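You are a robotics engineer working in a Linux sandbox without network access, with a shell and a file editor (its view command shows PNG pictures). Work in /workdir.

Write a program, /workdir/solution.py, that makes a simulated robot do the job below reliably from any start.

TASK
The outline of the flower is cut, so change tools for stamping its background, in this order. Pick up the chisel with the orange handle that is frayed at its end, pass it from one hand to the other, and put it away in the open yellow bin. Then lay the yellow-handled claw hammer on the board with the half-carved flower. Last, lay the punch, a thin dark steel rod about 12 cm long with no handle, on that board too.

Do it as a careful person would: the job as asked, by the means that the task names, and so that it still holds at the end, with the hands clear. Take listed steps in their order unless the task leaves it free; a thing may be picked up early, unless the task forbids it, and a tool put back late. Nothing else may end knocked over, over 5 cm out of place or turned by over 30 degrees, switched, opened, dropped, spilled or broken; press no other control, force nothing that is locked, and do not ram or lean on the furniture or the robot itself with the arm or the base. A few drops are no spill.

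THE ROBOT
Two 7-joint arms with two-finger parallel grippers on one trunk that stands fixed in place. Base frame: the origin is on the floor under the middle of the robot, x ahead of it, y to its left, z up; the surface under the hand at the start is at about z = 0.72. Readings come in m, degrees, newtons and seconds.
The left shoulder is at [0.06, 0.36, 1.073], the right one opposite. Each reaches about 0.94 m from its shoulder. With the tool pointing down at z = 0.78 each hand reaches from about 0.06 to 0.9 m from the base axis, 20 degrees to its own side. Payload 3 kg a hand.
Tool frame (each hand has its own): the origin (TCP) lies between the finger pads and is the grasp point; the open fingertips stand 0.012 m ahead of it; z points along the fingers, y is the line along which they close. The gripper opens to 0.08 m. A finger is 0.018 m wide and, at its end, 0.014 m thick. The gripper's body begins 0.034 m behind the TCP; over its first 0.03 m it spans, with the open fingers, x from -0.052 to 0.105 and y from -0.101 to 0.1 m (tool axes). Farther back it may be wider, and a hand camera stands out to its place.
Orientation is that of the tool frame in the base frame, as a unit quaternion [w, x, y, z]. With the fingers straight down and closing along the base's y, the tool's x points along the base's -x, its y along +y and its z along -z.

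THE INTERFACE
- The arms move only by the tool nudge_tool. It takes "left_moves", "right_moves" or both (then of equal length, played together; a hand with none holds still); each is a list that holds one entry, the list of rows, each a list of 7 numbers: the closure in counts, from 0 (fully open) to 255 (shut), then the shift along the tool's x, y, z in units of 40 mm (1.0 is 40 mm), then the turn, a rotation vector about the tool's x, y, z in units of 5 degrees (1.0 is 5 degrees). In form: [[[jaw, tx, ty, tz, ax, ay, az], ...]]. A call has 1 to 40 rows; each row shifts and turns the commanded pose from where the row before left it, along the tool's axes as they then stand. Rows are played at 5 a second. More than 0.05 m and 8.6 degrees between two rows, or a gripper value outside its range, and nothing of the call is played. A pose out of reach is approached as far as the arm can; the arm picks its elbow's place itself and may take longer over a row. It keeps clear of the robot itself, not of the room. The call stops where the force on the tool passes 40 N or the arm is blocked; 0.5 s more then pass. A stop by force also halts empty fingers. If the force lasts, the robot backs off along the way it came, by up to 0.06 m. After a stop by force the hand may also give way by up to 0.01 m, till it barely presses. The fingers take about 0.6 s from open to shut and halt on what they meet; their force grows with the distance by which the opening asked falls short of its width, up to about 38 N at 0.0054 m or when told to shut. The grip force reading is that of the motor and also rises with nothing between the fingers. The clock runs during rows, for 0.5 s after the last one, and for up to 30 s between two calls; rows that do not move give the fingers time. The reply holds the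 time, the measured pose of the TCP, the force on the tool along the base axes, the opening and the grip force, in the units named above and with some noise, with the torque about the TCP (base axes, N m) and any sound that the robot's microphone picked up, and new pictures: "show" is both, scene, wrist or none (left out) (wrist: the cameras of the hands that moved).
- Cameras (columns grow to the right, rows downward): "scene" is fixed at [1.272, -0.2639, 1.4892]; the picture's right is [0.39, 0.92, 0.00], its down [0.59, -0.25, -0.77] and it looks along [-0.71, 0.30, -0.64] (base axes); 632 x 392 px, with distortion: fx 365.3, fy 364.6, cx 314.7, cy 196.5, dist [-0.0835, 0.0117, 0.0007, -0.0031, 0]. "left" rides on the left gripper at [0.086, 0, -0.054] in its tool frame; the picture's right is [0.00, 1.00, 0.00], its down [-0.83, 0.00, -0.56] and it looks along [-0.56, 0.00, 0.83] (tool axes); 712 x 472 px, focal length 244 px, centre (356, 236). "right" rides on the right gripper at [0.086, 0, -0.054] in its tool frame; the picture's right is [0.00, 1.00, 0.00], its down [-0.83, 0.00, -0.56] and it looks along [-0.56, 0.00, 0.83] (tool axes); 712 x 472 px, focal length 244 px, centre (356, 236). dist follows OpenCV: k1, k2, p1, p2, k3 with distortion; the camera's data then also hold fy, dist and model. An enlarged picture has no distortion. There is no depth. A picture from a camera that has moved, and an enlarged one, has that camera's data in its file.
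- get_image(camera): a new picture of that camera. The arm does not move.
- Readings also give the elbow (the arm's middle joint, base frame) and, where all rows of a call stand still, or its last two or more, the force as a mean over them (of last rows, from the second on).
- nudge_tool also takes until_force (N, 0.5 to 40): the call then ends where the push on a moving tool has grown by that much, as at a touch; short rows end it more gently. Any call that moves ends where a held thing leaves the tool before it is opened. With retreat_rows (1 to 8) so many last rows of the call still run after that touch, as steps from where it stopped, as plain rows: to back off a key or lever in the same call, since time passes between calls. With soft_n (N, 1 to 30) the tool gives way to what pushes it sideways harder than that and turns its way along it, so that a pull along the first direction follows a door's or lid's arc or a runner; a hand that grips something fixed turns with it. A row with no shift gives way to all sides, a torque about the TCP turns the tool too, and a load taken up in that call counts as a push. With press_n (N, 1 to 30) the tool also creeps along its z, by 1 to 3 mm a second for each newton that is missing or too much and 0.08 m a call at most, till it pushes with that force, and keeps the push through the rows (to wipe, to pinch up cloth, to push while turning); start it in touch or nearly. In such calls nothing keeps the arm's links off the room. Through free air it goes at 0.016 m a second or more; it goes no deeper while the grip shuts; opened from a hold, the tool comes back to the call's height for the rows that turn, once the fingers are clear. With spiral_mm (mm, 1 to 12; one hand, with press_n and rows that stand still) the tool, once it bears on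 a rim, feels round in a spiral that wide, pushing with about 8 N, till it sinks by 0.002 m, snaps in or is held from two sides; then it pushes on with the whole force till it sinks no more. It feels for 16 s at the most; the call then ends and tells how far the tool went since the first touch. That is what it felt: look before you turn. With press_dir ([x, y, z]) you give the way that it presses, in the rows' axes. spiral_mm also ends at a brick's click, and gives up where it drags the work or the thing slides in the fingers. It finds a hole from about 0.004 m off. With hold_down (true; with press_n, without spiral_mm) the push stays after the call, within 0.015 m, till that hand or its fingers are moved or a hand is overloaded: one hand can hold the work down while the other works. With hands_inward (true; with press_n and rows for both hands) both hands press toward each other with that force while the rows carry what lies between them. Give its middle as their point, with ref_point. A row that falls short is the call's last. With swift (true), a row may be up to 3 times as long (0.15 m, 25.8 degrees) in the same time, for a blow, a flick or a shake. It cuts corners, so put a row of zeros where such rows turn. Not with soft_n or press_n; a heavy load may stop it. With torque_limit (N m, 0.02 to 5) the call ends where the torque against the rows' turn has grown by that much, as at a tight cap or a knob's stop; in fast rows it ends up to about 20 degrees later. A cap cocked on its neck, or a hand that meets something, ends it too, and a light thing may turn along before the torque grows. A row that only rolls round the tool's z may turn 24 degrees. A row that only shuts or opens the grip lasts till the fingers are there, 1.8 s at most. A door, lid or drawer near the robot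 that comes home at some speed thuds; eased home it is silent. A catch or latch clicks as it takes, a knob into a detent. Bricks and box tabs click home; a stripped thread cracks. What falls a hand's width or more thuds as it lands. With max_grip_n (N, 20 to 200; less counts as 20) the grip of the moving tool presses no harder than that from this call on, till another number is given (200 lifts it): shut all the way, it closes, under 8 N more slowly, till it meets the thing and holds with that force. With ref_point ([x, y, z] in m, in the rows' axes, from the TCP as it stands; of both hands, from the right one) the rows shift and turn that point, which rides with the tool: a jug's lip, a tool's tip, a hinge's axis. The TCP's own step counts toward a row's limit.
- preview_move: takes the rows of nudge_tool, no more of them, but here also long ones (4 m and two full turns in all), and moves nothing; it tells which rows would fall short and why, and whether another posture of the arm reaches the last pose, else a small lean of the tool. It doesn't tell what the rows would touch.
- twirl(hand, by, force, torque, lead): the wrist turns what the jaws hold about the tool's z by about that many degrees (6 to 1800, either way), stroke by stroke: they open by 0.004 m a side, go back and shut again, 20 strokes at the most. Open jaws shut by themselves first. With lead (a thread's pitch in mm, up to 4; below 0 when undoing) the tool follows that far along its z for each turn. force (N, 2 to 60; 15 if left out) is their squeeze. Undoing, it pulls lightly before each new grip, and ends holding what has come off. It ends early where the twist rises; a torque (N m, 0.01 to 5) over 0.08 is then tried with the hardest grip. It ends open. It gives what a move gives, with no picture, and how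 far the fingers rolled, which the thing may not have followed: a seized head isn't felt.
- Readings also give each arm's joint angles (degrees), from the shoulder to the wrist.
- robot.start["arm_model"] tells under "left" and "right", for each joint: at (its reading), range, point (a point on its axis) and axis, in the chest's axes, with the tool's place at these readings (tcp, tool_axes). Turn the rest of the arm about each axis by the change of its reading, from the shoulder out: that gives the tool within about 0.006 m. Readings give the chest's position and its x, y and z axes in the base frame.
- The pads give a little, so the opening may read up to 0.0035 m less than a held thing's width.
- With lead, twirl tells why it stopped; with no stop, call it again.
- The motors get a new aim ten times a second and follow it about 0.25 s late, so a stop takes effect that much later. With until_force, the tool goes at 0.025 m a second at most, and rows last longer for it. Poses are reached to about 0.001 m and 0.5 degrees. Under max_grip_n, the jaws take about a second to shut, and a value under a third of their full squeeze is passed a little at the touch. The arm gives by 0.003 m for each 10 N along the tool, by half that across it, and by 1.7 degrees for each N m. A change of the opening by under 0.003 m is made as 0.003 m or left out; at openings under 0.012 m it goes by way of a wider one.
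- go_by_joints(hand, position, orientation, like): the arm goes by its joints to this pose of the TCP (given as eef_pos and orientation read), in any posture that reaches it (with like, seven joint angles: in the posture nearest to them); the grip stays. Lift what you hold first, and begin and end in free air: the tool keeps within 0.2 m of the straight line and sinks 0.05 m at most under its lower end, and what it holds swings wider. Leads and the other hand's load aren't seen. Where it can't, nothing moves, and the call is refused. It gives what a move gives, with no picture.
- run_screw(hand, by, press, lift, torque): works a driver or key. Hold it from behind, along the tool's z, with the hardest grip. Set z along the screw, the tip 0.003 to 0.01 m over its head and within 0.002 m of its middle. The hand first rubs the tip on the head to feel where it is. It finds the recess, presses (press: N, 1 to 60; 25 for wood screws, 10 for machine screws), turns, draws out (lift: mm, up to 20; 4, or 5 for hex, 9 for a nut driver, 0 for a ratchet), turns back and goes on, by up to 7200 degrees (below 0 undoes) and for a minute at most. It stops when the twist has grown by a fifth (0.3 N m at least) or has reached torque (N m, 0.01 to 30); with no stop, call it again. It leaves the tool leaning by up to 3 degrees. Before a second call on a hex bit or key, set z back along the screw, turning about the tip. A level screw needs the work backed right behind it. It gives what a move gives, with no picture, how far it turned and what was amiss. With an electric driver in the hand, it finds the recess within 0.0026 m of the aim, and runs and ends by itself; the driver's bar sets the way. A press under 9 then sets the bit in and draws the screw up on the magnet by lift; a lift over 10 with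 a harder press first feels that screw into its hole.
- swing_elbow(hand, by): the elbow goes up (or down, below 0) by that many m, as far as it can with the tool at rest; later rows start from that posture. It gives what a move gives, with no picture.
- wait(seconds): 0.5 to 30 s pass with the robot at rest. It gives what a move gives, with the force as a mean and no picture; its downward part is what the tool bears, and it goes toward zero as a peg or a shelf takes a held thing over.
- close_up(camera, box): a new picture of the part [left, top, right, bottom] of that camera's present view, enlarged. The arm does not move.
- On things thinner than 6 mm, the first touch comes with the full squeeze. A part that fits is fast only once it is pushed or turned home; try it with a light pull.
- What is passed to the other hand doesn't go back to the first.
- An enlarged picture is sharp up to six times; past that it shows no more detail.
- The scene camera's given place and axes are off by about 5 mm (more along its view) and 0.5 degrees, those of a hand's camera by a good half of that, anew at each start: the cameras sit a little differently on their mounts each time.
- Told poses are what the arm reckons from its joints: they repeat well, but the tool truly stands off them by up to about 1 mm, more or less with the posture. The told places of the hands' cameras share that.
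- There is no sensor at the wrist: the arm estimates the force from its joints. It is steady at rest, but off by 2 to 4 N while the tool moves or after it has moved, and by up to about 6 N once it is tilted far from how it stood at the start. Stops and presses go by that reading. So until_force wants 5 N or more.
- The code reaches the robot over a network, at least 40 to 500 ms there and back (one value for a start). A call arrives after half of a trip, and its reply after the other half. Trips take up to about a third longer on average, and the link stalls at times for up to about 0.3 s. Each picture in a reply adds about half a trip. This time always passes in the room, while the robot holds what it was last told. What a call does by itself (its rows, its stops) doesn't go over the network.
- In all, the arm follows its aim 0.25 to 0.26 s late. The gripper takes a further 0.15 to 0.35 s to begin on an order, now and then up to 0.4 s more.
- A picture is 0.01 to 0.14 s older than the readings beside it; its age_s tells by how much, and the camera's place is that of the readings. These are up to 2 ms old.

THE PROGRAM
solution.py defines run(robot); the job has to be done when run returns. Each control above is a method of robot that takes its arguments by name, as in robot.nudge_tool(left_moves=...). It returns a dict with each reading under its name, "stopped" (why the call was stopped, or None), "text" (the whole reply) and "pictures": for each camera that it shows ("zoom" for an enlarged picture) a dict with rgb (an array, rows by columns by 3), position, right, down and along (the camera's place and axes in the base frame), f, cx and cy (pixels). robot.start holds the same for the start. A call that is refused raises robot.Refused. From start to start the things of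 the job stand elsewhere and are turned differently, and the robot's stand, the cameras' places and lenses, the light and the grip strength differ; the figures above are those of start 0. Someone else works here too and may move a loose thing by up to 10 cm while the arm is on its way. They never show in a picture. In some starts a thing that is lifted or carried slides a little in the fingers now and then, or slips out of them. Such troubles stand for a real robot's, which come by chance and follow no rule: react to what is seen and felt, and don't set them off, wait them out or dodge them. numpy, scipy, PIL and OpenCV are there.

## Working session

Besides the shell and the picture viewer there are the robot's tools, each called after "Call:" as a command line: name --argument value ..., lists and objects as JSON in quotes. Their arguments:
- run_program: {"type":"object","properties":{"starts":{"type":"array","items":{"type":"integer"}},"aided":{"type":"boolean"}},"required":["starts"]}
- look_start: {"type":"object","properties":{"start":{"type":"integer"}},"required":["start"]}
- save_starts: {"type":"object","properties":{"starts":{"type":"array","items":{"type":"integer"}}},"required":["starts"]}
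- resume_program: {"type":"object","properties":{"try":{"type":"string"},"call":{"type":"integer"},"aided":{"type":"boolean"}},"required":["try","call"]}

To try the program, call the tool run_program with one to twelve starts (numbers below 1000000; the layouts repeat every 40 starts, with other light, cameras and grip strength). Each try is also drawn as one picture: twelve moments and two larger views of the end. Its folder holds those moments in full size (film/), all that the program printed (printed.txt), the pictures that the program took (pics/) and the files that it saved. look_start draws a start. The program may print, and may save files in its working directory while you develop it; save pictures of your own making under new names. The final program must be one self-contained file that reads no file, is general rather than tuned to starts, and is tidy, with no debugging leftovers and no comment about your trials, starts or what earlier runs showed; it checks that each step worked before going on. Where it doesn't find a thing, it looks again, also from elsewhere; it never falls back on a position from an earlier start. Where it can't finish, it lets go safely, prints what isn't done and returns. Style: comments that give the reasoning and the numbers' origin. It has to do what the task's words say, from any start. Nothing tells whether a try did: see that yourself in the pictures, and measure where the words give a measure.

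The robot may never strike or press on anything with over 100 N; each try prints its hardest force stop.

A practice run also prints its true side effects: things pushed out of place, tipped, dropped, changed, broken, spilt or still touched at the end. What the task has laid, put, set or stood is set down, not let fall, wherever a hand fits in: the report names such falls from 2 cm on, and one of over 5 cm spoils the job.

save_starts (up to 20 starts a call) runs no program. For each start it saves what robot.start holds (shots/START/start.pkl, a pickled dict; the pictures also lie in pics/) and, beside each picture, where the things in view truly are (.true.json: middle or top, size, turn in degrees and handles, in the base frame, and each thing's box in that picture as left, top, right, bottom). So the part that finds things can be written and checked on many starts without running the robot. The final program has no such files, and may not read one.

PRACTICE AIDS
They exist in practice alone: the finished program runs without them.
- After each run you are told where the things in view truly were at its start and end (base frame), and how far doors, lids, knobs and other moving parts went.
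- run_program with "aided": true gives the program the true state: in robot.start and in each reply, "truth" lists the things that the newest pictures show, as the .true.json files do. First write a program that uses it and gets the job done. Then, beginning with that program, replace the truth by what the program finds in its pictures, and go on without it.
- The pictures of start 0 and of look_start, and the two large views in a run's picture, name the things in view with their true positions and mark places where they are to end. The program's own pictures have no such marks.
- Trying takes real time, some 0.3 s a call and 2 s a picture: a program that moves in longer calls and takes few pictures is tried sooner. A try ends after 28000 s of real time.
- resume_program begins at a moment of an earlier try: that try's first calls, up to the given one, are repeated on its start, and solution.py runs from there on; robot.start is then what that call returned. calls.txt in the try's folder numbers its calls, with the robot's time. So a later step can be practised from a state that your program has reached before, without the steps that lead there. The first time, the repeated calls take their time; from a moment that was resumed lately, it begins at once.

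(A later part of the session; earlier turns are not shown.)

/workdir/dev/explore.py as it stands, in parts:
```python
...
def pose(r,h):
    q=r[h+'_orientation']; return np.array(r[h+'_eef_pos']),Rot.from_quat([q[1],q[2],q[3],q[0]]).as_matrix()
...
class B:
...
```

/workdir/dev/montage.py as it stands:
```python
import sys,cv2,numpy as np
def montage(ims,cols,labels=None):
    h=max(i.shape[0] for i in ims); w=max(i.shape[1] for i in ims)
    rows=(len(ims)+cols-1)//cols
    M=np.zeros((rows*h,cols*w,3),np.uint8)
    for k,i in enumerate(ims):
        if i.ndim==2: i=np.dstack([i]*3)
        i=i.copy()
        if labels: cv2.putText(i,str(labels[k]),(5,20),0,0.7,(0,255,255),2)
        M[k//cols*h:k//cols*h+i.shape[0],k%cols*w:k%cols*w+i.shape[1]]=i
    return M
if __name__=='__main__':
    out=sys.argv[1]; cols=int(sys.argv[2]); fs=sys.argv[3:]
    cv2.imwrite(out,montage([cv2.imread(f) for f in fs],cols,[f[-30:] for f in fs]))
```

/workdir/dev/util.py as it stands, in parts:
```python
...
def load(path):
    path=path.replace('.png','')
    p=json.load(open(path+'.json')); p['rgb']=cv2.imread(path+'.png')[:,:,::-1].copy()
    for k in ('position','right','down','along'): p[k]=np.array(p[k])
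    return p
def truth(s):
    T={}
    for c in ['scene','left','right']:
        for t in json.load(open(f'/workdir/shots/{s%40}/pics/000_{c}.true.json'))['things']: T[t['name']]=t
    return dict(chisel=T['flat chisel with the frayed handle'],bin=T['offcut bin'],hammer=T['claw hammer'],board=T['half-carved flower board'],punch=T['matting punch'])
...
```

View /workdir/tmp/a.png

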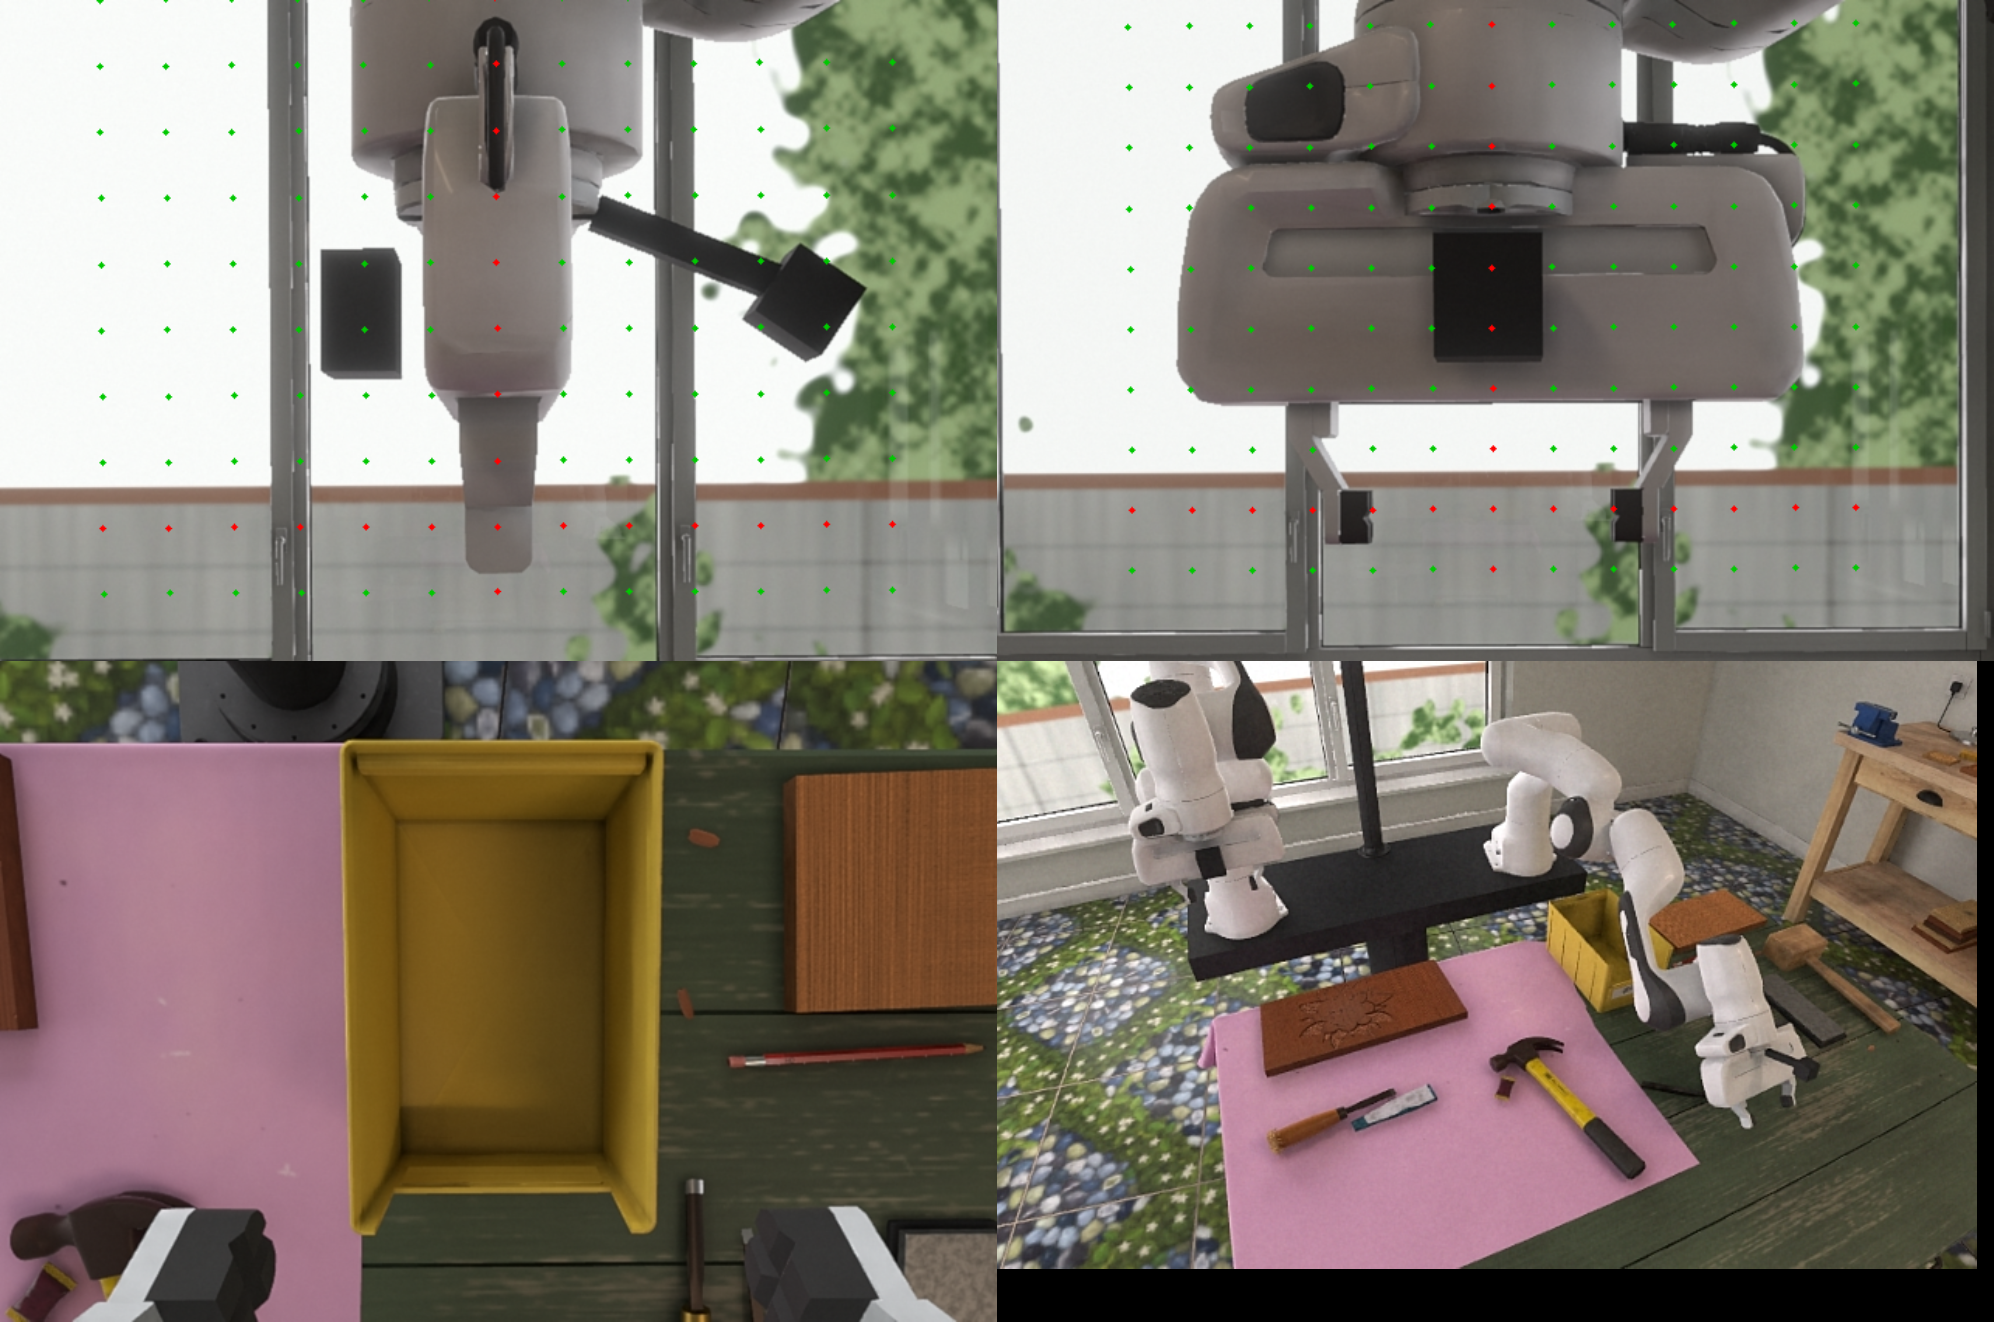

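```bash
cd /workdir; mkdir -p src; cat > src/10_geometry.py <<'E'
# ---------------------------------------------------------------------------
# Poses and the arm's model
# ---------------------------------------------------------------------------
# Every pose of a hand is five numbers: x, y, z of the TCP, yaw and pitch. The
# closing axis always stays level. Yaw is the heading of the tool's -x, the
# side away from the camera; it is not wrapped, so that it also tells how far
# the wrist is wound. Pitch leans the fingertips toward the camera's side.

def tool_axes(poses):
    poses = np.asarray(poses, float)
    c, s = np.cos(poses[..., 3]), np.sin(poses[..., 3])
    cp, sp = np.cos(poses[..., 4]), np.sin(poses[..., 4])
    x = np.stack([-c * cp, -s * cp, sp], -1)
    y = np.stack([-s, c, 0 * c], -1)
    z = np.stack([-c * sp, -s * sp, -cp], -1)
    return np.stack([x, y, z], -1)


def heading(yaw):
    return np.stack([np.cos(yaw), np.sin(yaw)], -1)


def across(yaw):
    return heading(yaw + np.pi / 2)


def wrap(angle, period=2 * np.pi):
    return (angle + period / 2) % period - period / 2


def to_local(xy, place):
    """Points in the frame of a thing whose place is (x, y, yaw)."""
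    d = np.asarray(xy)[..., :2] - place[:2]
    return np.stack([d @ heading(place[2]), d @ across(place[2])], -1)


def to_world(uv, place):
    uv = np.asarray(uv)
    return place[:2] + uv[..., :1] * heading(place[2]) + uv[..., 1:2] * across(place[2])


def grid(*axes):
    return np.stack(np.meshgrid(*axes, indexing="ij"), -1).reshape(-1, len(axes))


def unit(v):
    return v / np.linalg.norm(v, axis=-1, keepdims=True)


def hand_spheres():
    """The gripper's body as spheres (x, y, z, radius) in the tool frame.

    The body is 0.044 m thick and 0.206 m wide; the block on its back and the
    camera on its stalk make up the span from x = -0.052 to 0.105 m.
    """
    body = grid([-0.012, 0.012], np.linspace(-0.093, 0.093, 11), [-0.044, -0.07, -0.1], [0.01])
    block = grid([-0.044], [-0.01, 0.01], [-0.052, -0.077], [0.009])
    camera = [[0.093, 0, -0.062, 0.026], [0.055, 0, -0.085, 0.012]]
    handles = grid([0], [-0.075, 0.075], [-0.125], [0.025])
    return np.vstack([body, block, camera, handles])


class Arm:
    """Kinematics from robot.start["arm_model"], for many postures at once."""

    def __init__(self, start, hand):
        model = start["arm_model"][hand]
        chest, origin = np.array(start["chest axes"]), np.array(start["chest position"])
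        self.side = 1 if hand == "left" else -1
        self.rest = np.radians(model["at"])
        self.limits = np.radians(model["range"])
        self.points = origin + np.array(model["point"]) @ chest
        self.axes = unit(np.array(model["axis"]) @ chest)
        self.tcp = origin + np.array(model["tcp"]) @ chest
        self.tool = (np.array(model["tool_axes"]) @ chest).T
        self.shoulder = self.points[0]
        self.cross = np.cross(np.eye(3), self.axes[:, None])
        self.link_of, self.spheres = self.link_spheres()

    def link_spheres(self):
        """Elbow, forearm and wrist as spheres; the forearm's fork bulges inward."""
        elbow, wrist, down = self.points[3], self.points[4], self.tool[:, 2]
        ahead, inward = -self.side * self.axes[4], -self.side * self.axes[5]
        knuckle = self.tcp + down * ((wrist - self.tcp) @ down)
        rows = [(3, elbow + 0.05 * k * self.axes[3], 0.062) for k in (-1, 1)]
        rows += [(4, wrist - a * ahead + b * inward, r) for a, b, r in (
            (0.29, 0, 0.06), (0.22, 0, 0.06), (0.17, 0.04, 0.05), (0.12, 0.075, 0.042),
            (0.06, 0.085, 0.045), (0, 0.085, 0.052), (0, 0.045, 0.052), (0, 0, 0.05))]
        rows += [(5, knuckle + d * down, 0.05) for d in (-0.03, 0.01, 0.05)]
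        rows += [(5, (knuckle + wrist) / 2, 0.05), (6, knuckle + 0.075 * down, 0.046)]
        rows += [(6, self.tcp + self.tool @ s[:3], s[3]) for s in hand_spheres()]
        return (np.array([r[0] for r in rows]), np.array([[*r[1], r[2]] for r in rows]))

    def links(self, q):
        """Turn and shift of each link from where it was at the start."""
        turn, shift = np.tile(np.eye(3), (len(q), 1, 1)), np.zeros((len(q), 3))
        turns, shifts = [], []
        for j, k in enumerate(self.cross):
            a = (q[:, j] - self.rest[j])[:, None, None]
            step = np.eye(3) + np.sin(a) * k + (1 - np.cos(a)) * (k @ k)
            pivot = shift + turn @ self.points[j]
            turn = turn @ step
            shift = pivot - turn @ self.points[j]
            turns.append(turn)
            shifts.append(shift)
        return np.stack(turns, 1), np.stack(shifts, 1)

    def solve(self, poses, q, steps):
        """Damped least squares from postures q, as the arm itself follows rows.

        Returns the postures and whether each one reaches its pose.
        """
        want, q = tool_axes(poses), q.copy()
        low, high = (self.limits + [JOINT_MARGIN, -JOINT_MARGIN]).T
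        for step in range(steps + 1):
            turn, shift = self.links(q)
            tcp = shift[:, 6] + turn[:, 6] @ self.tcp
            have = turn[:, 6] @ self.tool
            twist = 0.5 * np.cross(have, want, axis=1).sum(2)
            # A radian counts as 0.2 m, the distance from the wrist to the TCP.
            error = np.hstack([poses[:, :3] - tcp, 0.2 * twist])
            size = np.linalg.norm(error, axis=1)
            if step == steps or size.max() < 1e-4:
                break
            axes = np.einsum("njab,jb->nja", turn, self.axes)
            pivots = shift + np.einsum("njab,jb->nja", turn, self.points)
            jac = np.concatenate([np.cross(axes, tcp[:, None] - pivots), 0.2 * axes], 2)
            gram = jac.transpose(0, 2, 1) @ jac + (1e-5 + 0.02 * size)[:, None, None] * np.eye(6)
            q = np.clip(q + (jac @ np.linalg.solve(gram, error[..., None]))[..., 0], low, high)
        upright = (have * want).sum((1, 2)) > 2
        return q, (size < 0.0007) & upright

    def postures(self, poses):
        """Elbow-up postures for poses, and whether they reach them."""
        d = poses[:, :2] - self.shoulder[:2]
        bearing = np.arctan2(d[:, 1], d[:, 0])
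        far = np.clip((np.linalg.norm(d, axis=1) - 0.4) / 0.45, 0, 1)
        q = np.zeros((len(poses), 7))
        q[:, 0] = -self.side * bearing
        q[:, 1], q[:, 3], q[:, 5] = 0.2 + far, 2.5 - 1.4 * far, 0.6
        q[:, 6] = self.side * (poses[:, 3] - bearing)
        wound = (q[:, 6] < self.limits[6, 0] - 0.5) | (q[:, 6] > self.limits[6, 1] + 0.5)
        q, reached = self.solve(poses, q, 25)
        return q, reached & ~wound

    def body(self, q):
        """Centres of the spheres at postures q."""
        turn, shift = self.links(q)
        return shift[:, self.link_of] + np.einsum(
            "nsab,sb->nsa", turn[:, self.link_of], self.spheres[:, :3])


def gap_to_bin(points, place):
    """Distance of points from the bin, taken as a solid box."""
    out = np.abs(to_local(points, place)) - [BIN_LENGTH / 2, BIN_WIDTH / 2]
    out = np.concatenate([out, points[..., 2:] - BIN_RIM], -1)
    return np.linalg.norm(np.maximum(out, 0), axis=-1) + np.minimum(out.max(-1), 0)


E
cat > tmp/t.py <<'E'
import sys,glob,time; sys.path.insert(0,'dev')
from util import *
JOINT_MARGIN=np.radians(4); BIN_LENGTH=.235;BIN_WIDTH=.15;BIN_RIM=.845
exec(open('src/10_geometry.py').read())
st=pickle.load(open('shots/0/start.pkl','rb')); A=Arm(st,'left')
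# follow check
path=[[.6322,.2879,1.0947,0,0],[.7,.3,.95,0,0],[.7,.3,.95,-90,0],[.7,.3,.95,-175,0],[.88,.36,.9,-175,20],[.9,.36,.76,-175,30],[.92,.36,.76,-175,30],[.93,.36,.76,-175,40],[.94,.36,.76,-175,40],[.95,.36,.76,-175,45]]
path=np.array(path); path[:,3:]=np.radians(path[:,3:]); q=A.rest[None]
for a,b in zip(path,path[1:]):
    for t in np.linspace(0,1,10)[1:]: q,ok=A.solve((a+t*(b-a))[None],q,10)
    print(np.degrees(q).round(1),ok,np.degrees(A.postures(b[None])[0]).round(1),A.postures(b[None])[1])
for s in [1,4,6,7,10,12,13,21,23,27,28,31,34,36,39]:
    T=truth(s); t0=time.time()
    bp=np.array(T['bin']['centre'][:2]+[np.radians(T['bin']['yaw']-90)])
    c=np.array(T['punch']['centre'][:2]); y=np.radians(T['punch']['yaw'])
    G=grid([-.045,-.025,0,.025,.045],np.radians(np.arange(-60,61,15)),np.arange(-3,3)*np.pi,np.radians([-10,0,10,20,30,40]))
    yaw=y+G[:,1]+G[:,2]; k=(yaw>-4.2)&(yaw<2.4); G=G[k]; yaw=yaw[k]
    P=np.column_stack([c+G[:,:1]*heading(y)+0.006*np.sin(G[:,3:4])*heading(yaw),.7215+.012*np.cos(G[:,3])+.008*abs(np.sin(G[:,3])),yaw,G[:,3]])
    q,ok=A.postures(P); B=A.body(q)
    gb=(gap_to_bin(B,bp)-A.spheres[:,3]).min(1); gt=(B[...,2]-A.spheres[:,3]).min(1)-.72
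    cost=abs(G[:,0])*10+np.degrees(abs(G[:,1]))/30+np.degrees(abs(G[:,3]))/40+np.maximum(.025-gb,0)*100
    good=ok&(gb>.005)&(gt>.005)
    print(s,'n',len(G),ok.sum(),good.sum(),'%.1fs'%(time.time()-t0),end=' ')
    if good.any():
        i=np.argmin(np.where(good,cost,9e9)); print('s',G[i,0],'skew %d yaw %d pitch %d'%tuple(np.degrees([G[i,1],yaw[i],G[i,3]]).round()),'gb %.3f gt %.3f'%(gb[i],gt[i]),np.degrees(q[i]).round())
    else: print('best gb',gb[ok].max() if ok.any() else None)
E
python3 tmp/t.py
```

```text
[[  4.6  23.6   0.8 104.6  -0.4  51.8   5.6]] [ True] [[  5.4  23.6   0.  104.6  -0.   51.8   5.4]] [ True]
[[ -7.5  24.3  14.3 104.5  -7.4  52.1 -79.9]] [ True] [[  5.4  23.6   0.  104.6  -0.   51.8 -84.6]] [ True]
[[ -19.3   26.2   27.5  104.3  -14.8   53.  -160.3]] [ True] [[   5.4   23.6    0.   104.6   -0.    51.8 -169.6]] [ True]
[[ -13.    53.8   19.4   70.1  -25.2   39.7 -162.1]] [ True] [[   1.3   51.8   -1.5   71.    -1.1   37.3 -173.7]] [ True]
[[  -8.4   71.7   11.7   61.4  -30.8   19.3 -156. ]] [ True] [[   2.2   70.6   -3.2   63.    -1.4   16.6 -171.9]] [ True]
[[  -7.6   78.    13.7   49.6  -28.9   24.8 -159.9]] [ True] [[   1.8   76.7   -3.    51.1   -1.3   22.4 -172.1]] [ True]
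[[  -5.6   79.9    7.7   49.8  -32.    11.9 -152.9]] [ True] [[   3.    79.1   -5.6   52.    -1.3    9.3 -169.9]] [ True]
[[  -5.5   84.5   10.    41.5  -30.5   15.7 -156.6]] [ True] [[   2.5   83.5   -5.3   43.6   -1.3   13.3 -170. ]] [ True]
[[  -2.8   94.2    7.5   25.9  -24.1   15.8 -160.8]] [ True] [[   2.3   91.7   -7.1   31.    -1.    12.8 -168.8]] [ True]
1 n 600 13 11 0.1s s -0.045 skew 0 yaw -195 pitch 30 gb 0.057 gt 0.030 [   6.   78.    4.   52.    2.   20. -191.]
4 n 540 53 53 0.1s s 0.045 skew 0 yaw -129 pitch 30 gb 0.080 gt 0.030 [ 24.  86. -20.  33. -11.  53. -99.]
6 n 570 384 237 0.1s s -0.045 skew 0 yaw -71 pitch 0 gb 0.031 gt 0.047 [  7.  72.   0.  53.  -0.  55. -64.]
7 n 570 36 14 0.1s s 0.0 skew 30 yaw 124 pitch 30 gb 0.042 gt 0.030 [ -2.  84.  19.  38.  10.  42. 115.]
10 n 570 20 5 0.1s s 0.045 skew 15 yaw -196 pitch 20 gb 0.017 gt 0.040 [   3.   82.    3.   41.    2.   38. -195.]
12 n 600 298 76 0.1s s 0.0 skew 15 yaw -210 pitch 0 gb 0.030 gt 0.047 [   4.   72.    1.   52.   -2.   55. -205.]
13 n 540 300 24 0.1s s 0.0 skew 0 yaw -156 pitch 0 gb 0.016 gt 0.047 [   2.   72.    0.   53.   -0.   55. -154.]
21 n 570 66 26 0.1s s -0.045 skew 0 yaw -215 pitch 10 gb 0.048 gt 0.046 [  10.   76.    3.   48.    1.   47. -205.]
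23 n 600 276 245 0.1s s 0.0 skew 0 yaw -103 pitch 0 gb 0.056 gt 0.047 [ 11.  81.   0.  36.  -0.  63. -92.]
27 n 570 5 0 0.1s best gb -0.06094711794592773
28 n 570 518 58 0.1s s -0.045 skew 45 yaw -213 pitch 0 gb 0.025 gt 0.047 [  12.   54.    0.   89.   -0.   38. -201.]
31 n 540 155 89 0.1s s -0.045 skew 0 yaw -132 pitch 0 gb 0.065 gt 0.047 [   5.   79.    0.   40.   -0.   61. -127.]
34 n 600 148 101 0.1s s 0.0 skew -15 yaw -103 pitch 20 gb 0.037 gt 0.040 [  9.  87. -16.  27.  -4.  64. -93.]
36 n 570 81 13 0.1s s -0.025 skew 0 yaw -42 pitch -10 gb 0.021 gt 0.034 [  5.  81.   4.  37.   2.  53. -38.]
39 n 540 70 59 0.1s s -0.045 skew 0 yaw -155 pitch 10 gb 0.089 gt 0.046 [   7.   75.   -4.   49.   -2.   47. -148.]
```

```bash
cd /workdir; cat > tmp/t.py <<'E'
import sys,glob,time; sys.path.insert(0,'dev')
from util import *
JOINT_MARGIN=np.radians(4); BIN_LENGTH=.235;BIN_WIDTH=.15;BIN_RIM=.845
exec(open('src/10_geometry.py').read())
st=pickle.load(open('shots/0/start.pkl','rb')); A=Arm(st,'left')
for s in [27]:
    T=truth(s); t0=time.time()
    bp=np.array(T['bin']['centre'][:2]+[np.radians(T['bin']['yaw']-90)])
    c=np.array(T['punch']['centre'][:2]); y=np.radians(T['punch']['yaw'])
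    print(bp,c,y)
    for offs in ([0],[-.015,.015],[-.025,.025],[-.047,.047]):
      G=grid([-.052,-.04,-.025,0,.025,.04,.052],np.radians(np.arange(-75,76,7.5)),np.arange(-3,3)*np.pi,np.radians(np.arange(-20,50,5)),offs)
      yaw=y+G[:,1]+G[:,2]; k=(yaw>-4.2)&(yaw<2.4); G=G[k]; yaw=yaw[k]
      P=np.column_stack([c+G[:,:1]*heading(y)+0.010*np.sin(G[:,3:4])*heading(yaw)+G[:,4:5]*across(yaw),(.7215 if offs[0]>-.04 else .73)+.012*np.cos(G[:,3])+.008*abs(np.sin(G[:,3])),yaw,G[:,3]])
      q,ok=A.postures(P); G,P,q,yaw=G[ok],P[ok],q[ok],yaw[ok]; B=A.body(q)
      D=(gap_to_bin(B,bp)-A.spheres[:,3]); gb=D.min(1); gt=(B[...,2]-A.spheres[:,3]).min(1)-.72
      print('off',offs,ok.sum())
      for i in np.argsort(-gb)[:8]:
        print('  s',G[i,0],'off',G[i,4],'skew %d yaw %d pitch %d'%tuple(np.degrees([G[i,1],yaw[i],G[i,3]]).round()),'gb %.3f gt %.3f'%(gb[i],gt[i]),np.degrees(q[i]).round(),D[i].argmin())
E
python3 tmp/t.py
```

```text
[ 0.657      0.243     -3.2637657] [0.931 0.272] -1.7627825445142729
off [0] 80
  s 0.052 off 0.0 skew 75 yaw -206 pitch 30 gb -0.020 gt 0.030 [   5.   91.   10.   27.    2.   34. -205.] 9
  s 0.052 off 0.0 skew 53 yaw 132 pitch 45 gb -0.033 gt 0.012 [ -4.  92.  32.  33.  13.  31. 109.] 9
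  s 0.025 off 0.0 skew -75 yaw -176 pitch 30 gb -0.037 gt 0.030 [  10.   90.   -6.   30.   -3.   31. -162.] 7
  s 0.04 off 0.0 skew -75 yaw -176 pitch 30 gb -0.037 gt 0.030 [  12.   89.   -7.   32.   -3.   30. -161.] 7
  s 0.052 off 0.0 skew -75 yaw -176 pitch 30 gb -0.038 gt 0.030 [  13.   88.   -7.   33.   -3.   30. -160.] 7
  s 0.052 off 0.0 skew -60 yaw -161 pitch 35 gb -0.045 gt 0.024 [  17.   89.  -18.   33.   -7.   30. -134.] 8
  s 0.052 off 0.0 skew -68 yaw -168 pitch 35 gb -0.049 gt 0.024 [  17.   86.  -15.   41.   -5.   23. -145.] 7
  s -0.052 off 0.0 skew -75 yaw -176 pitch 35 gb -0.051 gt 0.024 [   4.   93.   -5.   27.   -1.   25. -169.] 7
off [-0.015, 0.015] 175
  s -0.025 off 0.015 skew 53 yaw 132 pitch 45 gb -0.002 gt 0.012 [ -9.  93.  33.  30.  13.  36. 105.] 88
  s 0.0 off 0.015 skew 53 yaw 132 pitch 40 gb -0.013 gt 0.018 [ -6.  90.  27.  33.  12.  36. 112.] 9
  s 0.0 off 0.015 skew 53 yaw 132 pitch 45 gb -0.018 gt 0.012 [-10.  89.  33.  40.  13.  30. 105.] 9
  s 0.052 off 0.015 skew 45 yaw 124 pitch 40 gb -0.019 gt 0.018 [ -3.  93.  31.  27.   8.  41. 109.] 9
  s 0.04 off 0.015 skew 75 yaw -206 pitch 30 gb -0.020 gt 0.030 [   4.   85.   11.   39.    2.   28. -205.] 9
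  s 0.052 off 0.015 skew 75 yaw -206 pitch 30 gb -0.020 gt 0.030 [   6.   85.    9.   39.    4.   28. -205.] 9
  s 0.025 off 0.015 skew 53 yaw 132 pitch 40 gb -0.022 gt 0.018 [ -5.  87.  26.  39.  13.  31. 112.] 9
  s 0.04 off 0.015 skew 53 yaw 132 pitch 40 gb -0.023 gt 0.018 [ -4.  86.  26.  41.  13.  30. 113.] 9
off [-0.025, 0.025] 216
  s -0.052 off 0.025 skew 53 yaw 132 pitch 45 gb 0.004 gt 0.012 [-12.  90.  34.  36.  13.  34. 103.] 47
  s -0.04 off 0.025 skew 53 yaw 132 pitch 40 gb -0.001 gt 0.018 [ -9.  90.  27.  33.  12.  37. 109.] 88
  s -0.04 off 0.025 skew 53 yaw 132 pitch 45 gb -0.003 gt 0.012 [-13.  89.  34.  40.  13.  32. 103.] 88
  s -0.025 off 0.025 skew 53 yaw 132 pitch 40 gb -0.004 gt 0.018 [ -9.  87.  27.  39.  13.  34. 110.] 88
  s 0.0 off 0.025 skew 45 yaw 124 pitch 40 gb -0.006 gt 0.018 [ -7.  91.  28.  31.  12.  42. 105.] 88
  s 0.025 off 0.025 skew 45 yaw 124 pitch 35 gb -0.007 gt 0.024 [ -2.  91.  23.  28.  10.  44. 111.] 9
  s 0.04 off 0.025 skew 45 yaw 124 pitch 35 gb -0.008 gt 0.024 [ -2.  88.  23.  35.  11.  40. 111.] 9
  s 0.052 off 0.025 skew 45 yaw 124 pitch 35 gb -0.009 gt 0.024 [ -2.  87.  23.  37.  11.  39. 112.] 9
off [-0.047, 0.047] 435
  s 0.025 off -0.047 skew 53 yaw -48 pitch -20 gb 0.008 gt 0.024 [  4.  86.  10.  31.   5.  49. -48.] 85
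  s 0.04 off -0.047 skew 53 yaw -48 pitch -20 gb 0.007 gt 0.024 [  5.  84.  10.  34.   5.  48. -47.] 85
  s 0.052 off -0.047 skew 53 yaw -48 pitch -20 gb 0.006 gt 0.024 [  6.  84.  10.  35.   5.  47. -46.] 85
  s 0.025 off -0.047 skew 60 yaw -41 pitch -20 gb 0.004 gt 0.024 [  6.  87.   9.  29.   4.  48. -38.] 85
  s -0.052 off 0.047 skew 38 yaw 116 pitch 40 gb 0.003 gt 0.027 [-12.  88.  28.  34.  14.  49.  95.] 46
  s 0.04 off -0.047 skew 60 yaw -41 pitch -20 gb 0.003 gt 0.024 [  7.  85.   8.  32.   4.  46. -37.] 85
  s 0.0 off 0.047 skew 75 yaw -206 pitch 25 gb 0.003 gt 0.044 [   5.   82.    7.   40.    3.   34. -204.] 9
  s 0.025 off 0.047 skew 75 yaw -206 pitch 25 gb 0.002 gt 0.044 [   7.   82.    7.   42.    3.   33. -202.] 9
```

```bash
cd /workdir; cat > dev/quick.py <<'E'
import numpy as np, cv2
from scipy.spatial.transform import Rotation as Rot
JOINT_MARGIN=np.radians(4); BIN_LENGTH=.235;BIN_WIDTH=.15;BIN_RIM=.845
#GEOM
rad=np.radians
class B:
    def __init__(s,robot):
        s.robot=robot; s.r=robot.start; s.jaw={'left':0,'right':0}; s.yaw={'left':0,'right':0}; s.T={}; s.note(s.r)
    def note(s,r):
        s.r=r
        tr=r.get('truth') or []
        if isinstance(tr,dict): tr=tr.get('things',tr)
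        for t in tr: s.T[t['name']]=t
    def pose(s,h):
        q=s.r[h+'_orientation']; R=Rot.from_quat([q[1],q[2],q[3],q[0]]).as_matrix()
        y=np.arctan2(-R[0,1],R[1,1]); y=s.yaw[h]+wrap(y-s.yaw[h])
        return np.array([*s.r[h+'_eef_pos'],y,np.arctan2(R[2,0],-R[2,2])]),R
    def move(s,h,P,step=.035,**kw):
        P=np.array(P,float); p0,R=s.pose(h); d=P-p0
        n=int(max(np.linalg.norm(d[:3])/step,np.degrees(np.linalg.norm(d[3:]))/7.5,1))+1
        rows=[]; p=p0[:3]
        for i in range(1,n+1):
            w=p0+d*i/n; Rn=tool_axes(w)
            rows.append([s.jaw[h],*(R.T@(w[:3]-p)/.04),*(np.degrees(Rot.from_matrix(R.T@Rn).as_rotvec())/5)]); R=Rn; p=w[:3]
        s.note(s.robot.nudge_tool(**{h+'_moves':[[list(map(float,r)) for r in rows]]},**kw)); s.yaw[h]=P[3]
        print(h,'at',s.r[h+'_eef_pos'],'err',np.round(s.pose(h)[0]-P,3),s.r['stopped'],s.r[h+'_force'],s.r[h+'_wrist_torque'],s.r[h+'_grip_width'],s.r['time_s'])
    def grip(s,h,w,**kw):
        s.jaw[h]=float(255*(1-w/.08))
        s.note(s.robot.nudge_tool(**{h+'_moves':[[[s.jaw[h],0,0,0,0,0,0]]*3]},**kw))
        print(h,'grip',s.r[h+'_grip_width'],s.r[h+'_finger_force'],s.r['left_force'],s.r['right_force'],s.r['stopped'],s.r['time_s'])
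    def look(s,cam,name):
        r=s.robot.get_image(camera=cam); rr=s.r; s.note(r); s.r=rr; print('   ',s.T[name]); return r['pictures'][cam]
CH='flat chisel with the frayed handle'
def run(robot):
    b=B(robot); print(type(robot.start['truth']))
    c=b.T[CH]; y=rad(c['yaw']); g=np.array(c['centre'][:2])-.05*heading(y)
    b.move('right',[*g,.86,y,0]); b.look('right',CH); b.grip('right',.06)
    b.move('right',[*g,.76,y,0]); b.move('right',[*g,.7375,y,0],until_force=8); b.grip('right',0); b.look('right',CH)
    b.move('right',[*g,.80,y,0]); b.look('right',CH); print(robot.wait(seconds=1)['text'])
    H=np.array([.6,-.1,.86]); pr=rad(-10)
    b.move('right',[*H,np.pi/2,pr]); b.look('right',CH)
    sl=pr+rad(3.2); G=H+.138*np.array([0,np.cos(sl),-np.sin(sl)]); pl=rad(-15)
    b.move('left',[G[0],G[1]+.05,G[2]+.08,-np.pi/2,pl]); b.look('left',CH); b.grip('left',.04)
    b.move('left',[G[0],G[1],G[2]+.03,-np.pi/2,pl]); b.look('left',CH)
    b.move('left',[G[0],G[1],G[2]+.003,-np.pi/2,pl],until_force=8); b.grip('left',0); b.look('left',CH); b.look('right',CH); b.look('scene',CH)
    b.grip('right',.06); b.look('left',CH)
    b.move('right',[H[0],H[1]-.02,H[2]+.06,np.pi/2,pr]); b.move('right',[.5,-.3,1,np.pi/2,0]); b.look('left',CH)
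    n=b.T['offcut bin']; by=rad(n['yaw']-90); by=-np.pi/2+wrap(by+np.pi/2,np.pi); bc=np.array(n['centre'][:2])
    g=bc-.083*heading(by)
    b.move('left',[G[0],G[1],.95,-np.pi/2,0]); b.move('left',[*g,.95,by,0]); b.look('left',CH)
    b.move('left',[*g,.83,by,0],until_force=8); b.look('left',CH)
    b.move('left',[*g,.814,by,0],until_force=6); b.look('left',CH); b.look('scene',CH)
    b.grip('left',.03); print(b.r['text']); b.move('left',[*g,.95,by,0]); b.look('left',CH)
    b.move('left',[.4,.45,1.05,0,0])
    HM='claw hammer'; c=b.T[HM]; y=rad(c['yaw']-90); g=np.array(c['centre'][:2])-.08*heading(y)-.004*across(y)
    b.move('right',[*g,.86,y,0]); b.look('right',HM); b.grip('right',.05)
    b.move('right',[*g,.76,y,0]); b.move('right',[*g,.736,y,0],until_force=8); print(robot.wait(seconds=1)['text']); b.grip('right',0)
    b.move('right',[*g,.80,y,0]); b.look('right',HM); print(robot.wait(seconds=1)['text'])
    n=b.T['half-carved flower board']; by=np.pi/2+wrap(rad(n['yaw'])-np.pi/2,np.pi); g=np.array(n['centre'][:2])-.08*heading(by)
    b.move('right',[*g,.80,by,0]); b.look('right',HM); b.move('right',[*g,.74,by,0],until_force=10); b.look('right',HM); b.grip('right',.05)
    b.move('right',[*g,.9,by,0]); b.look('right',HM)
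E
python3 -c "
s=open('dev/quick.py').read().replace('#GEOM',open('src/10_geometry.py').read()); open('solution.py','w').write(s)"
```

```text
(no output)
```

Call:
run_program --starts '[0]' --aided true

```text
start 0: the program ran to its end; ended at 77 s after 56 calls; force stops 0; side effects: none; picture: runs/005_start0/film.png
truly, at the start (base frame, m): flat chisel with the frayed handle middle [0.676, -0.275, 0.734], turned 100.0 degrees; offcut bin middle [0.51, 0.32, 0.783], turned 90.0 degrees; claw hammer middle [0.797, 0.091, 0.734], turned 102.0 degrees; half-carved flower board middle [0.449, -0.184, 0.729], turned -88.0 degrees; matting punch middle [0.84, 0.27, 0.725], turned 54.0 degrees; folded sanding pad middle [0.688, -0.169, 0.724]; pink table cover middle [0.591, -0.175, 0.699], its own corners [[0.968, -0.453, 0.595], [0.968, 0.22, 0.72], [0.347, 0.208, 0.595], [0.311, -0.483, 0.56]], 76% lying open; gouge middle [0.746, 0.453, 0.732], turned -179.0 degrees; wood chip middle [0.52, 0.445, 0.721], turned -161.0 degrees; wrapped sweet middle [0.721, 0.002, 0.726], turned 140.0 degrees
truly, at the end (base frame, m): flat chisel with the frayed handle middle [0.513, 0.322, 0.736], turned -3.0 degrees; offcut bin middle [0.509, 0.32, 0.783], turned 90.0 degrees; claw hammer middle [0.444, -0.183, 0.752], turned -178.0 degrees; half-carved flower board middle [0.449, -0.184, 0.729], turned -88.0 degrees; matting punch middle [0.84, 0.27, 0.725], turned 54.0 degrees; pink table cover middle [0.591, -0.175, 0.699], its own corners [[0.968, -0.453, 0.595], [0.968, 0.22, 0.72], [0.347, 0.208, 0.595], [0.313, -0.485, 0.56]], 76% lying open; folded sanding pad middle [0.688, -0.169, 0.724]; wood chip middle [0.41, 0.455, 0.721],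 turned -105.0 degrees; pencil middle [0.555, 0.56, 0.724], turned 93.0 degrees; practice blank middle [0.445, 0.65, 0.729], turned 92.0 degrees; wrapped sweet middle [0.721, 0.002, 0.726], turned 140.0 degrees
0.9]
right_wrist_torque: [-0.11, 0.19, 0.09]
right_grip_width: 0.0502
right_finger_force: 0.1
right_joint angles: [29.7, 76.9, 7.5, 43.7, -8.4, 59.9, 24.1]
right_elbow: [0.338, -0.189, 1.065]
chest position: [-0.0, 0.0001, 1.073]
chest axes: [[1.0, 0.0, 0.0], [0.0, 1.0, 0.0], [0.0, 0.0, 1.0]]
right grip 0.0277 37.8 [0.7, 0.9, 0.1] [0.9, -0.5, -0.5] None 63.2
right at [0.7197, 0.0707, 0.7993] err [ 0.     0.    -0.001  0.003  0.002] None [-0.1, 0.6, -5.4] [-0.1, 0.04, 0.07] 0.0277 64.3
    {'name': 'claw hammer', 'centre': [0.797, 0.093, 0.799], 'size': [0.128, 0.307, 0.029], 'yaw': 102.0, 'tilt': 1, 'foot_top_z': [0.784, 0.815]}
time_s: 66.2
left_eef_pos: [0.4005, 0.4495, 1.0492]
left_orientation: [0.002, 0.002, 1.0, 0.002]
left_force: [0.7, 0.2, 0.1]
left_mean force: [0.76, 0.21, 0.16]
left_wrist_torque: [-0.11, 0.3, 0.09]
left_grip_width: 0.0304
left_finger_force: 0.0
left_joint angles: [-27.2, -34.9, 12.0, 154.7, 7.8, 59.6, -21.4]
left_elbow: [-0.0341, 0.2919, 1.3781]
right_eef_pos: [0.7199, 0.0708, 0.7995]
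right_orientation: [0.0, -0.106, 0.994, 0.0]
right_force: [0.0, 0.8, -5.9]
right_mean force: [-0.04, 0.77, -6.02]
right_wrist_torque: [-0.07, 0.07, -0.07]
right_grip_width: 0.0277
right_finger_force: 38.2
right_joint angles: [29.1, 67.7, 7.9, 51.1, -8.3, 61.7, 23.9]
right_elbow: [0.337, -0.193, 1.1171]
chest position: [0.0001, 0.0001, 1.073]
chest axes: [[1.0, 0.0, -0.0001], [0.0, 1.0, 0.0], [0.0001, 0.0, 1.0]]
right at [0.4506, -0.2637, 0.7999] err [-0.001  0.    -0.    -0.001  0.001] None [-0.2, -0.2, -6.6] [0.05, 0.11, 0.1] 0.0277 69.7
    {'name': 'claw hammer', 'centre': [0.442, -0.184, 0.799], 'size': [0.128, 0.307, 0.029], 'yaw': -178.0, 'tilt': 1, 'foot_top_z': [0.784, 0.815]}
right at [0.4527, -0.2632, 0.7526] err [ 0.001  0.001  0.013 -0.001  0.001] stopped in row 2 (right hand): the force on the tool changed by as much as was asked; the commanded pose now lies on the row's line, as far along as the tool got [1.1, 0.3, -3.1] [0.0, 0.18, -0.02] 0.0277 72.8
    {'name': 'claw hammer', 'centre': [0.444, -0.183, 0.752], 'size': [0.128, 0.307, 0.029], 'yaw': -178.0, 'tilt': 1, 'foot_top_z': [0.736, 0.767]}
right grip 0.0497 0.1 [1.0, -0.1, 0.6] [1.0, 1.2, 0.9] None 74.6
right at [0.4523, -0.2643, 0.8997] err [ 0.001 -0.    -0.    -0.001 -0.004] None [0.1, -0.6, -1.8] [-0.01, 0.1, -0.03] 0.0497 76.3
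    {'name': 'claw hammer', 'centre': [0.444, -0.183, 0.752], 'size': [0.128, 0.307, 0.029], 'yaw': -178.0, 'tilt': 1, 'foot_top_z': [0.736, 0.767]}
```

```bash
cd /workdir; grep -E "^(left|right) (at|grip)|name|sound|mean force" runs/005_start0/printed.txt | sed -e 's/stopped in row.*tool got/STOP/' -e "s/'name': 'flat chisel with the frayed handle', //" -e "s/'size': \[[^]]*\], //" | cut -c1-190| head -56; cd runs/005_start0/pics; python3 /workdir/dev/montage.py /workdir/tmp/a.png 3 $(ls *.png | tail -n +4 | head -15)
```

```text
right at [0.6842, -0.3239, 0.8611] err [-0.     0.     0.001 -0.     0.002] None [0.2, 0.5, -0.4] [0.0, 0.15, 0.0] 0.0801 3.4
    {'centre': [0.676, -0.275, 0.734], 'yaw': 100.0, 'tilt': 8, 'foot_top_z': [0.707, 0.761]}
right grip 0.0601 0.1 [0.7, -0.3, 0.1] [0.3, -0.3, 0.4] None 5.2
right at [0.685, -0.3239, 0.76] err [ 0.     0.     0.    -0.003 -0.002] None [-0.1, 0.4, 0.1] [-0.04, 0.09, 0.08] 0.0601 6.5
right at [0.6842, -0.3248, 0.7371] err [-0.    -0.001 -0.     0.005  0.005] None [-0.8, 0.7, -0.4] [-0.14, -0.01, 0.03] 0.0601 8.0
right grip 0.0293 38.0 [-0.2, 0.2, 0.0] [-0.7, 0.7, -0.4] None 9.8
    {'centre': [0.676, -0.275, 0.734], 'yaw': 100.0, 'tilt': 7, 'foot_top_z': [0.707, 0.761]}
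right at [0.6845, -0.3241, 0.8001] err [-0.     0.     0.    -0.003 -0.007] None [-0.7, 1.3, -1.0] [0.0, -0.08, 0.04] 0.0293 11.1
    {'centre': [0.677, -0.274, 0.799], 'yaw': 99.0, 'tilt': 7, 'foot_top_z': [0.773, 0.825]}
left_mean force: [-0.06, 0.56, -0.1]
right_mean force: [-0.51, 1.27, -1.12]
right at [0.5995, -0.1006, 0.8591] err [-0.    -0.001 -0.001  0.01   0.003] None [0.9, -1.3, -0.6] [0.07, 0.13, 0.13] 0.0293 15.1
    {'centre': [0.599, -0.05, 0.866], 'yaw': 90.0, 'tilt': 10, 'foot_top_z': [0.832, 0.9]}
left at [0.5995, 0.0873, 0.9569] err [-0.     0.     0.001  0.004  0.001] None [0.5, 0.3, -0.6] [0.0, 0.23, 0.08] 0.0801 18.6
    {'centre': [0.6, -0.05, 0.865], 'yaw': 89.0, 'tilt': 10, 'foot_top_z': [0.832, 0.899]}
left grip 0.04 0.1 [0.8, 0.2, -1.0] [-0.3, -1.1, -1.1] None 20.6
left at [0.6009, 0.0372, 0.9064] err [ 0.001  0.     0.    -0.002  0.005] None [0.9, 0.0, -0.2] [-0.11, 0.18, 0.12] 0.04 21.9
    {'centre': [0.6, -0.05, 0.865], 'yaw': 89.0, 'tilt': 10, 'foot_top_z': [0.832, 0.899]}
left at [0.5996, 0.036, 0.8794] err [-0.    -0.001  0.     0.003 -0.003] None [1.1, 0.9, 0.2] [-0.13, 0.02, 0.06] 0.04 23.8
left grip 0.0112 37.8 [1.2, 1.0, 0.4] [0.1, -0.1, -1.9] None 25.4
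    {'centre': [0.6, -0.05, 0.865], 'yaw': 90.0, 'tilt': 10, 'foot_top_z': [0.832, 0.899]}
    {'centre': [0.6, -0.05, 0.865], 'yaw': 90.0, 'tilt': 10, 'foot_top_z': [0.832, 0.899]}
    {'centre': [0.6, -0.05, 0.865], 'yaw': 90.0, 'tilt': 10, 'foot_top_z': [0.832, 0.899]}
right grip 0.0603 0.1 [0.6, 0.5, 0.6] [0.2, -0.2, -0.8] None 27.8
    {'centre': [0.6, -0.05, 0.865], 'yaw': 90.0, 'tilt': 10, 'foot_top_z': [0.831, 0.9]}
right at [0.6, -0.1203, 0.9198] err [ 0.    -0.    -0.     0.001  0.002] None [1.2, -0.8, -1.5] [0.11, 0.18, 0.14] 0.0603 29.0
right at [0.4999, -0.3002, 1.0001] err [-0.    -0.     0.    -0.003 -0.007] None [0.3, 1.9, -0.7] [-0.28, 0.15, -0.03] 0.0603 31.1
    {'centre': [0.6, -0.05, 0.865], 'yaw': 90.0, 'tilt': 10, 'foot_top_z': [0.831, 0.899]}
left at [0.5997, 0.0375, 0.9504] err [-0.     0.     0.     0.006 -0.001] None [1.1, 0.4, -1.4] [-0.07, 0.32, -0.08] 0.0112 32.5
left at [0.594, 0.319, 0.9498] err [ 0.001 -0.001 -0.     0.002 -0.002] None [0.4, 0.0, 0.0] [-0.18, 0.04, 0.18] 0.0112 35.7
    {'centre': [0.514, 0.319, 0.913], 'yaw': 0.0, 'tilt': 23, 'foot_top_z': [0.854, 0.973]}
left at [0.5933, 0.3207, 0.8297] err [ 0.     0.001 -0.    -0.006  0.   ] None [0.5, -0.2, -0.4] [0.09, 0.06, 0.14] 0.0112 41.4
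    {'centre': [0.513, 0.32, 0.792], 'yaw': 0.0, 'tilt': 23, 'foot_top_z': [0.733, 0.852]}
left at [0.5925, 0.3195, 0.8138] err [-0.    -0.001 -0.     0.    -0.002] None [0.2, -0.1, 0.7] [0.11, 0.18, -0.08] 0.0112 42.9
    {'centre': [0.512, 0.319, 0.779], 'yaw': 0.0, 'tilt': 22, 'foot_top_z': [0.72, 0.837]}
    {'centre': [0.512, 0.319, 0.779], 'yaw': 0.0, 'tilt': 22, 'foot_top_z': [0.72, 0.837]}
left grip 0.0304 0.0 [0.1, -0.4, 0.4] [0.3, 1.4, -0.4] None 44.7
left_mean force: [0.07, -0.32, 0.41]
right_mean force: [0.29, 1.25, -0.45]
left at [0.5933, 0.3198, 0.9506] err [ 0.    -0.     0.001  0.002 -0.002] None [1.6, 0.3, -0.5] [-0.08, 0.29, -0.04] 0.0304 46.2
    {'centre': [0.513, 0.322, 0.736], 'yaw': -3.0, 'tilt': 7, 'foot_top_z': [0.706, 0.765]}
left at [0.3999, 0.4497, 1.0492] err [-0.    -0.    -0.001  0.002 -0.006] None [1.5, 0.2, 0.3] [-0.01, 0.38, 0.18] 0.0304 51.8
right at [0.7185, 0.071, 0.8594] err [-0.001  0.001 -0.001  0.001  0.005] None [0.3, -0.5, 0.1] [-0.05, 0.05, 0.06] 0.0603 55.2
    {'name': 'claw hammer', 'centre': [0.797, 0.091, 0.734], 'yaw': 102.0, 'tilt': 1, 'foot_top_z': [0.718, 0.749]}
right grip 0.0502 0.1 [0.7, 0.5, -0.2] [1.1, -0.5, 0.1] None 57.0
right at [0.7201, 0.0706, 0.7613] err [ 0.001  0.     0.001  0.003 -0.002] None [1.1, 0.0, -0.3] [0.04, 0.21, -0.02] 0.0502 58.3
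right at [0.719, 0.0699, 0.7349] err [-0.001 -0.001 -0.001 -0.007  0.002] None [1.0, -0.2, -0.7] [-0.14, 0.19, 0.09] 0.0502 59.9
left_mean force: [0.72, 0.96, 0.07]
right_mean force: [1.03, -0.25, -0.9]
right grip 0.0277 37.8 [0.7, 0.9, 0.1] [0.9, -0.5, -0.5] None 63.2
right at [0.7197, 0.0707, 0.7993] err [ 0.     0.    -0.001  0.003  0.002] None [-0.1, 0.6, -5.4] [-0.1, 0.04, 0.07] 0.0277 64.3
    {'name': 'claw hammer', 'centre': [0.797, 0.093, 0.799], 'yaw': 102.0, 'tilt': 1, 'foot_top_z': [0.784, 0.815]}
left_mean force: [0.76, 0.21, 0.16]
right_mean force: [-0.04, 0.77, -6.02]
right at [0.4506, -0.2637, 0.7999] err [-0.001  0.    -0.    -0.001  0.001] None [-0.2, -0.2, -6.6] [0.05, 0.11, 0.1] 0.0277 69.7
    {'name': 'claw hammer', 'centre': [0.442, -0.184, 0.799], 'yaw': -178.0, 'tilt': 1, 'foot_top_z': [0.784, 0.815]}
```

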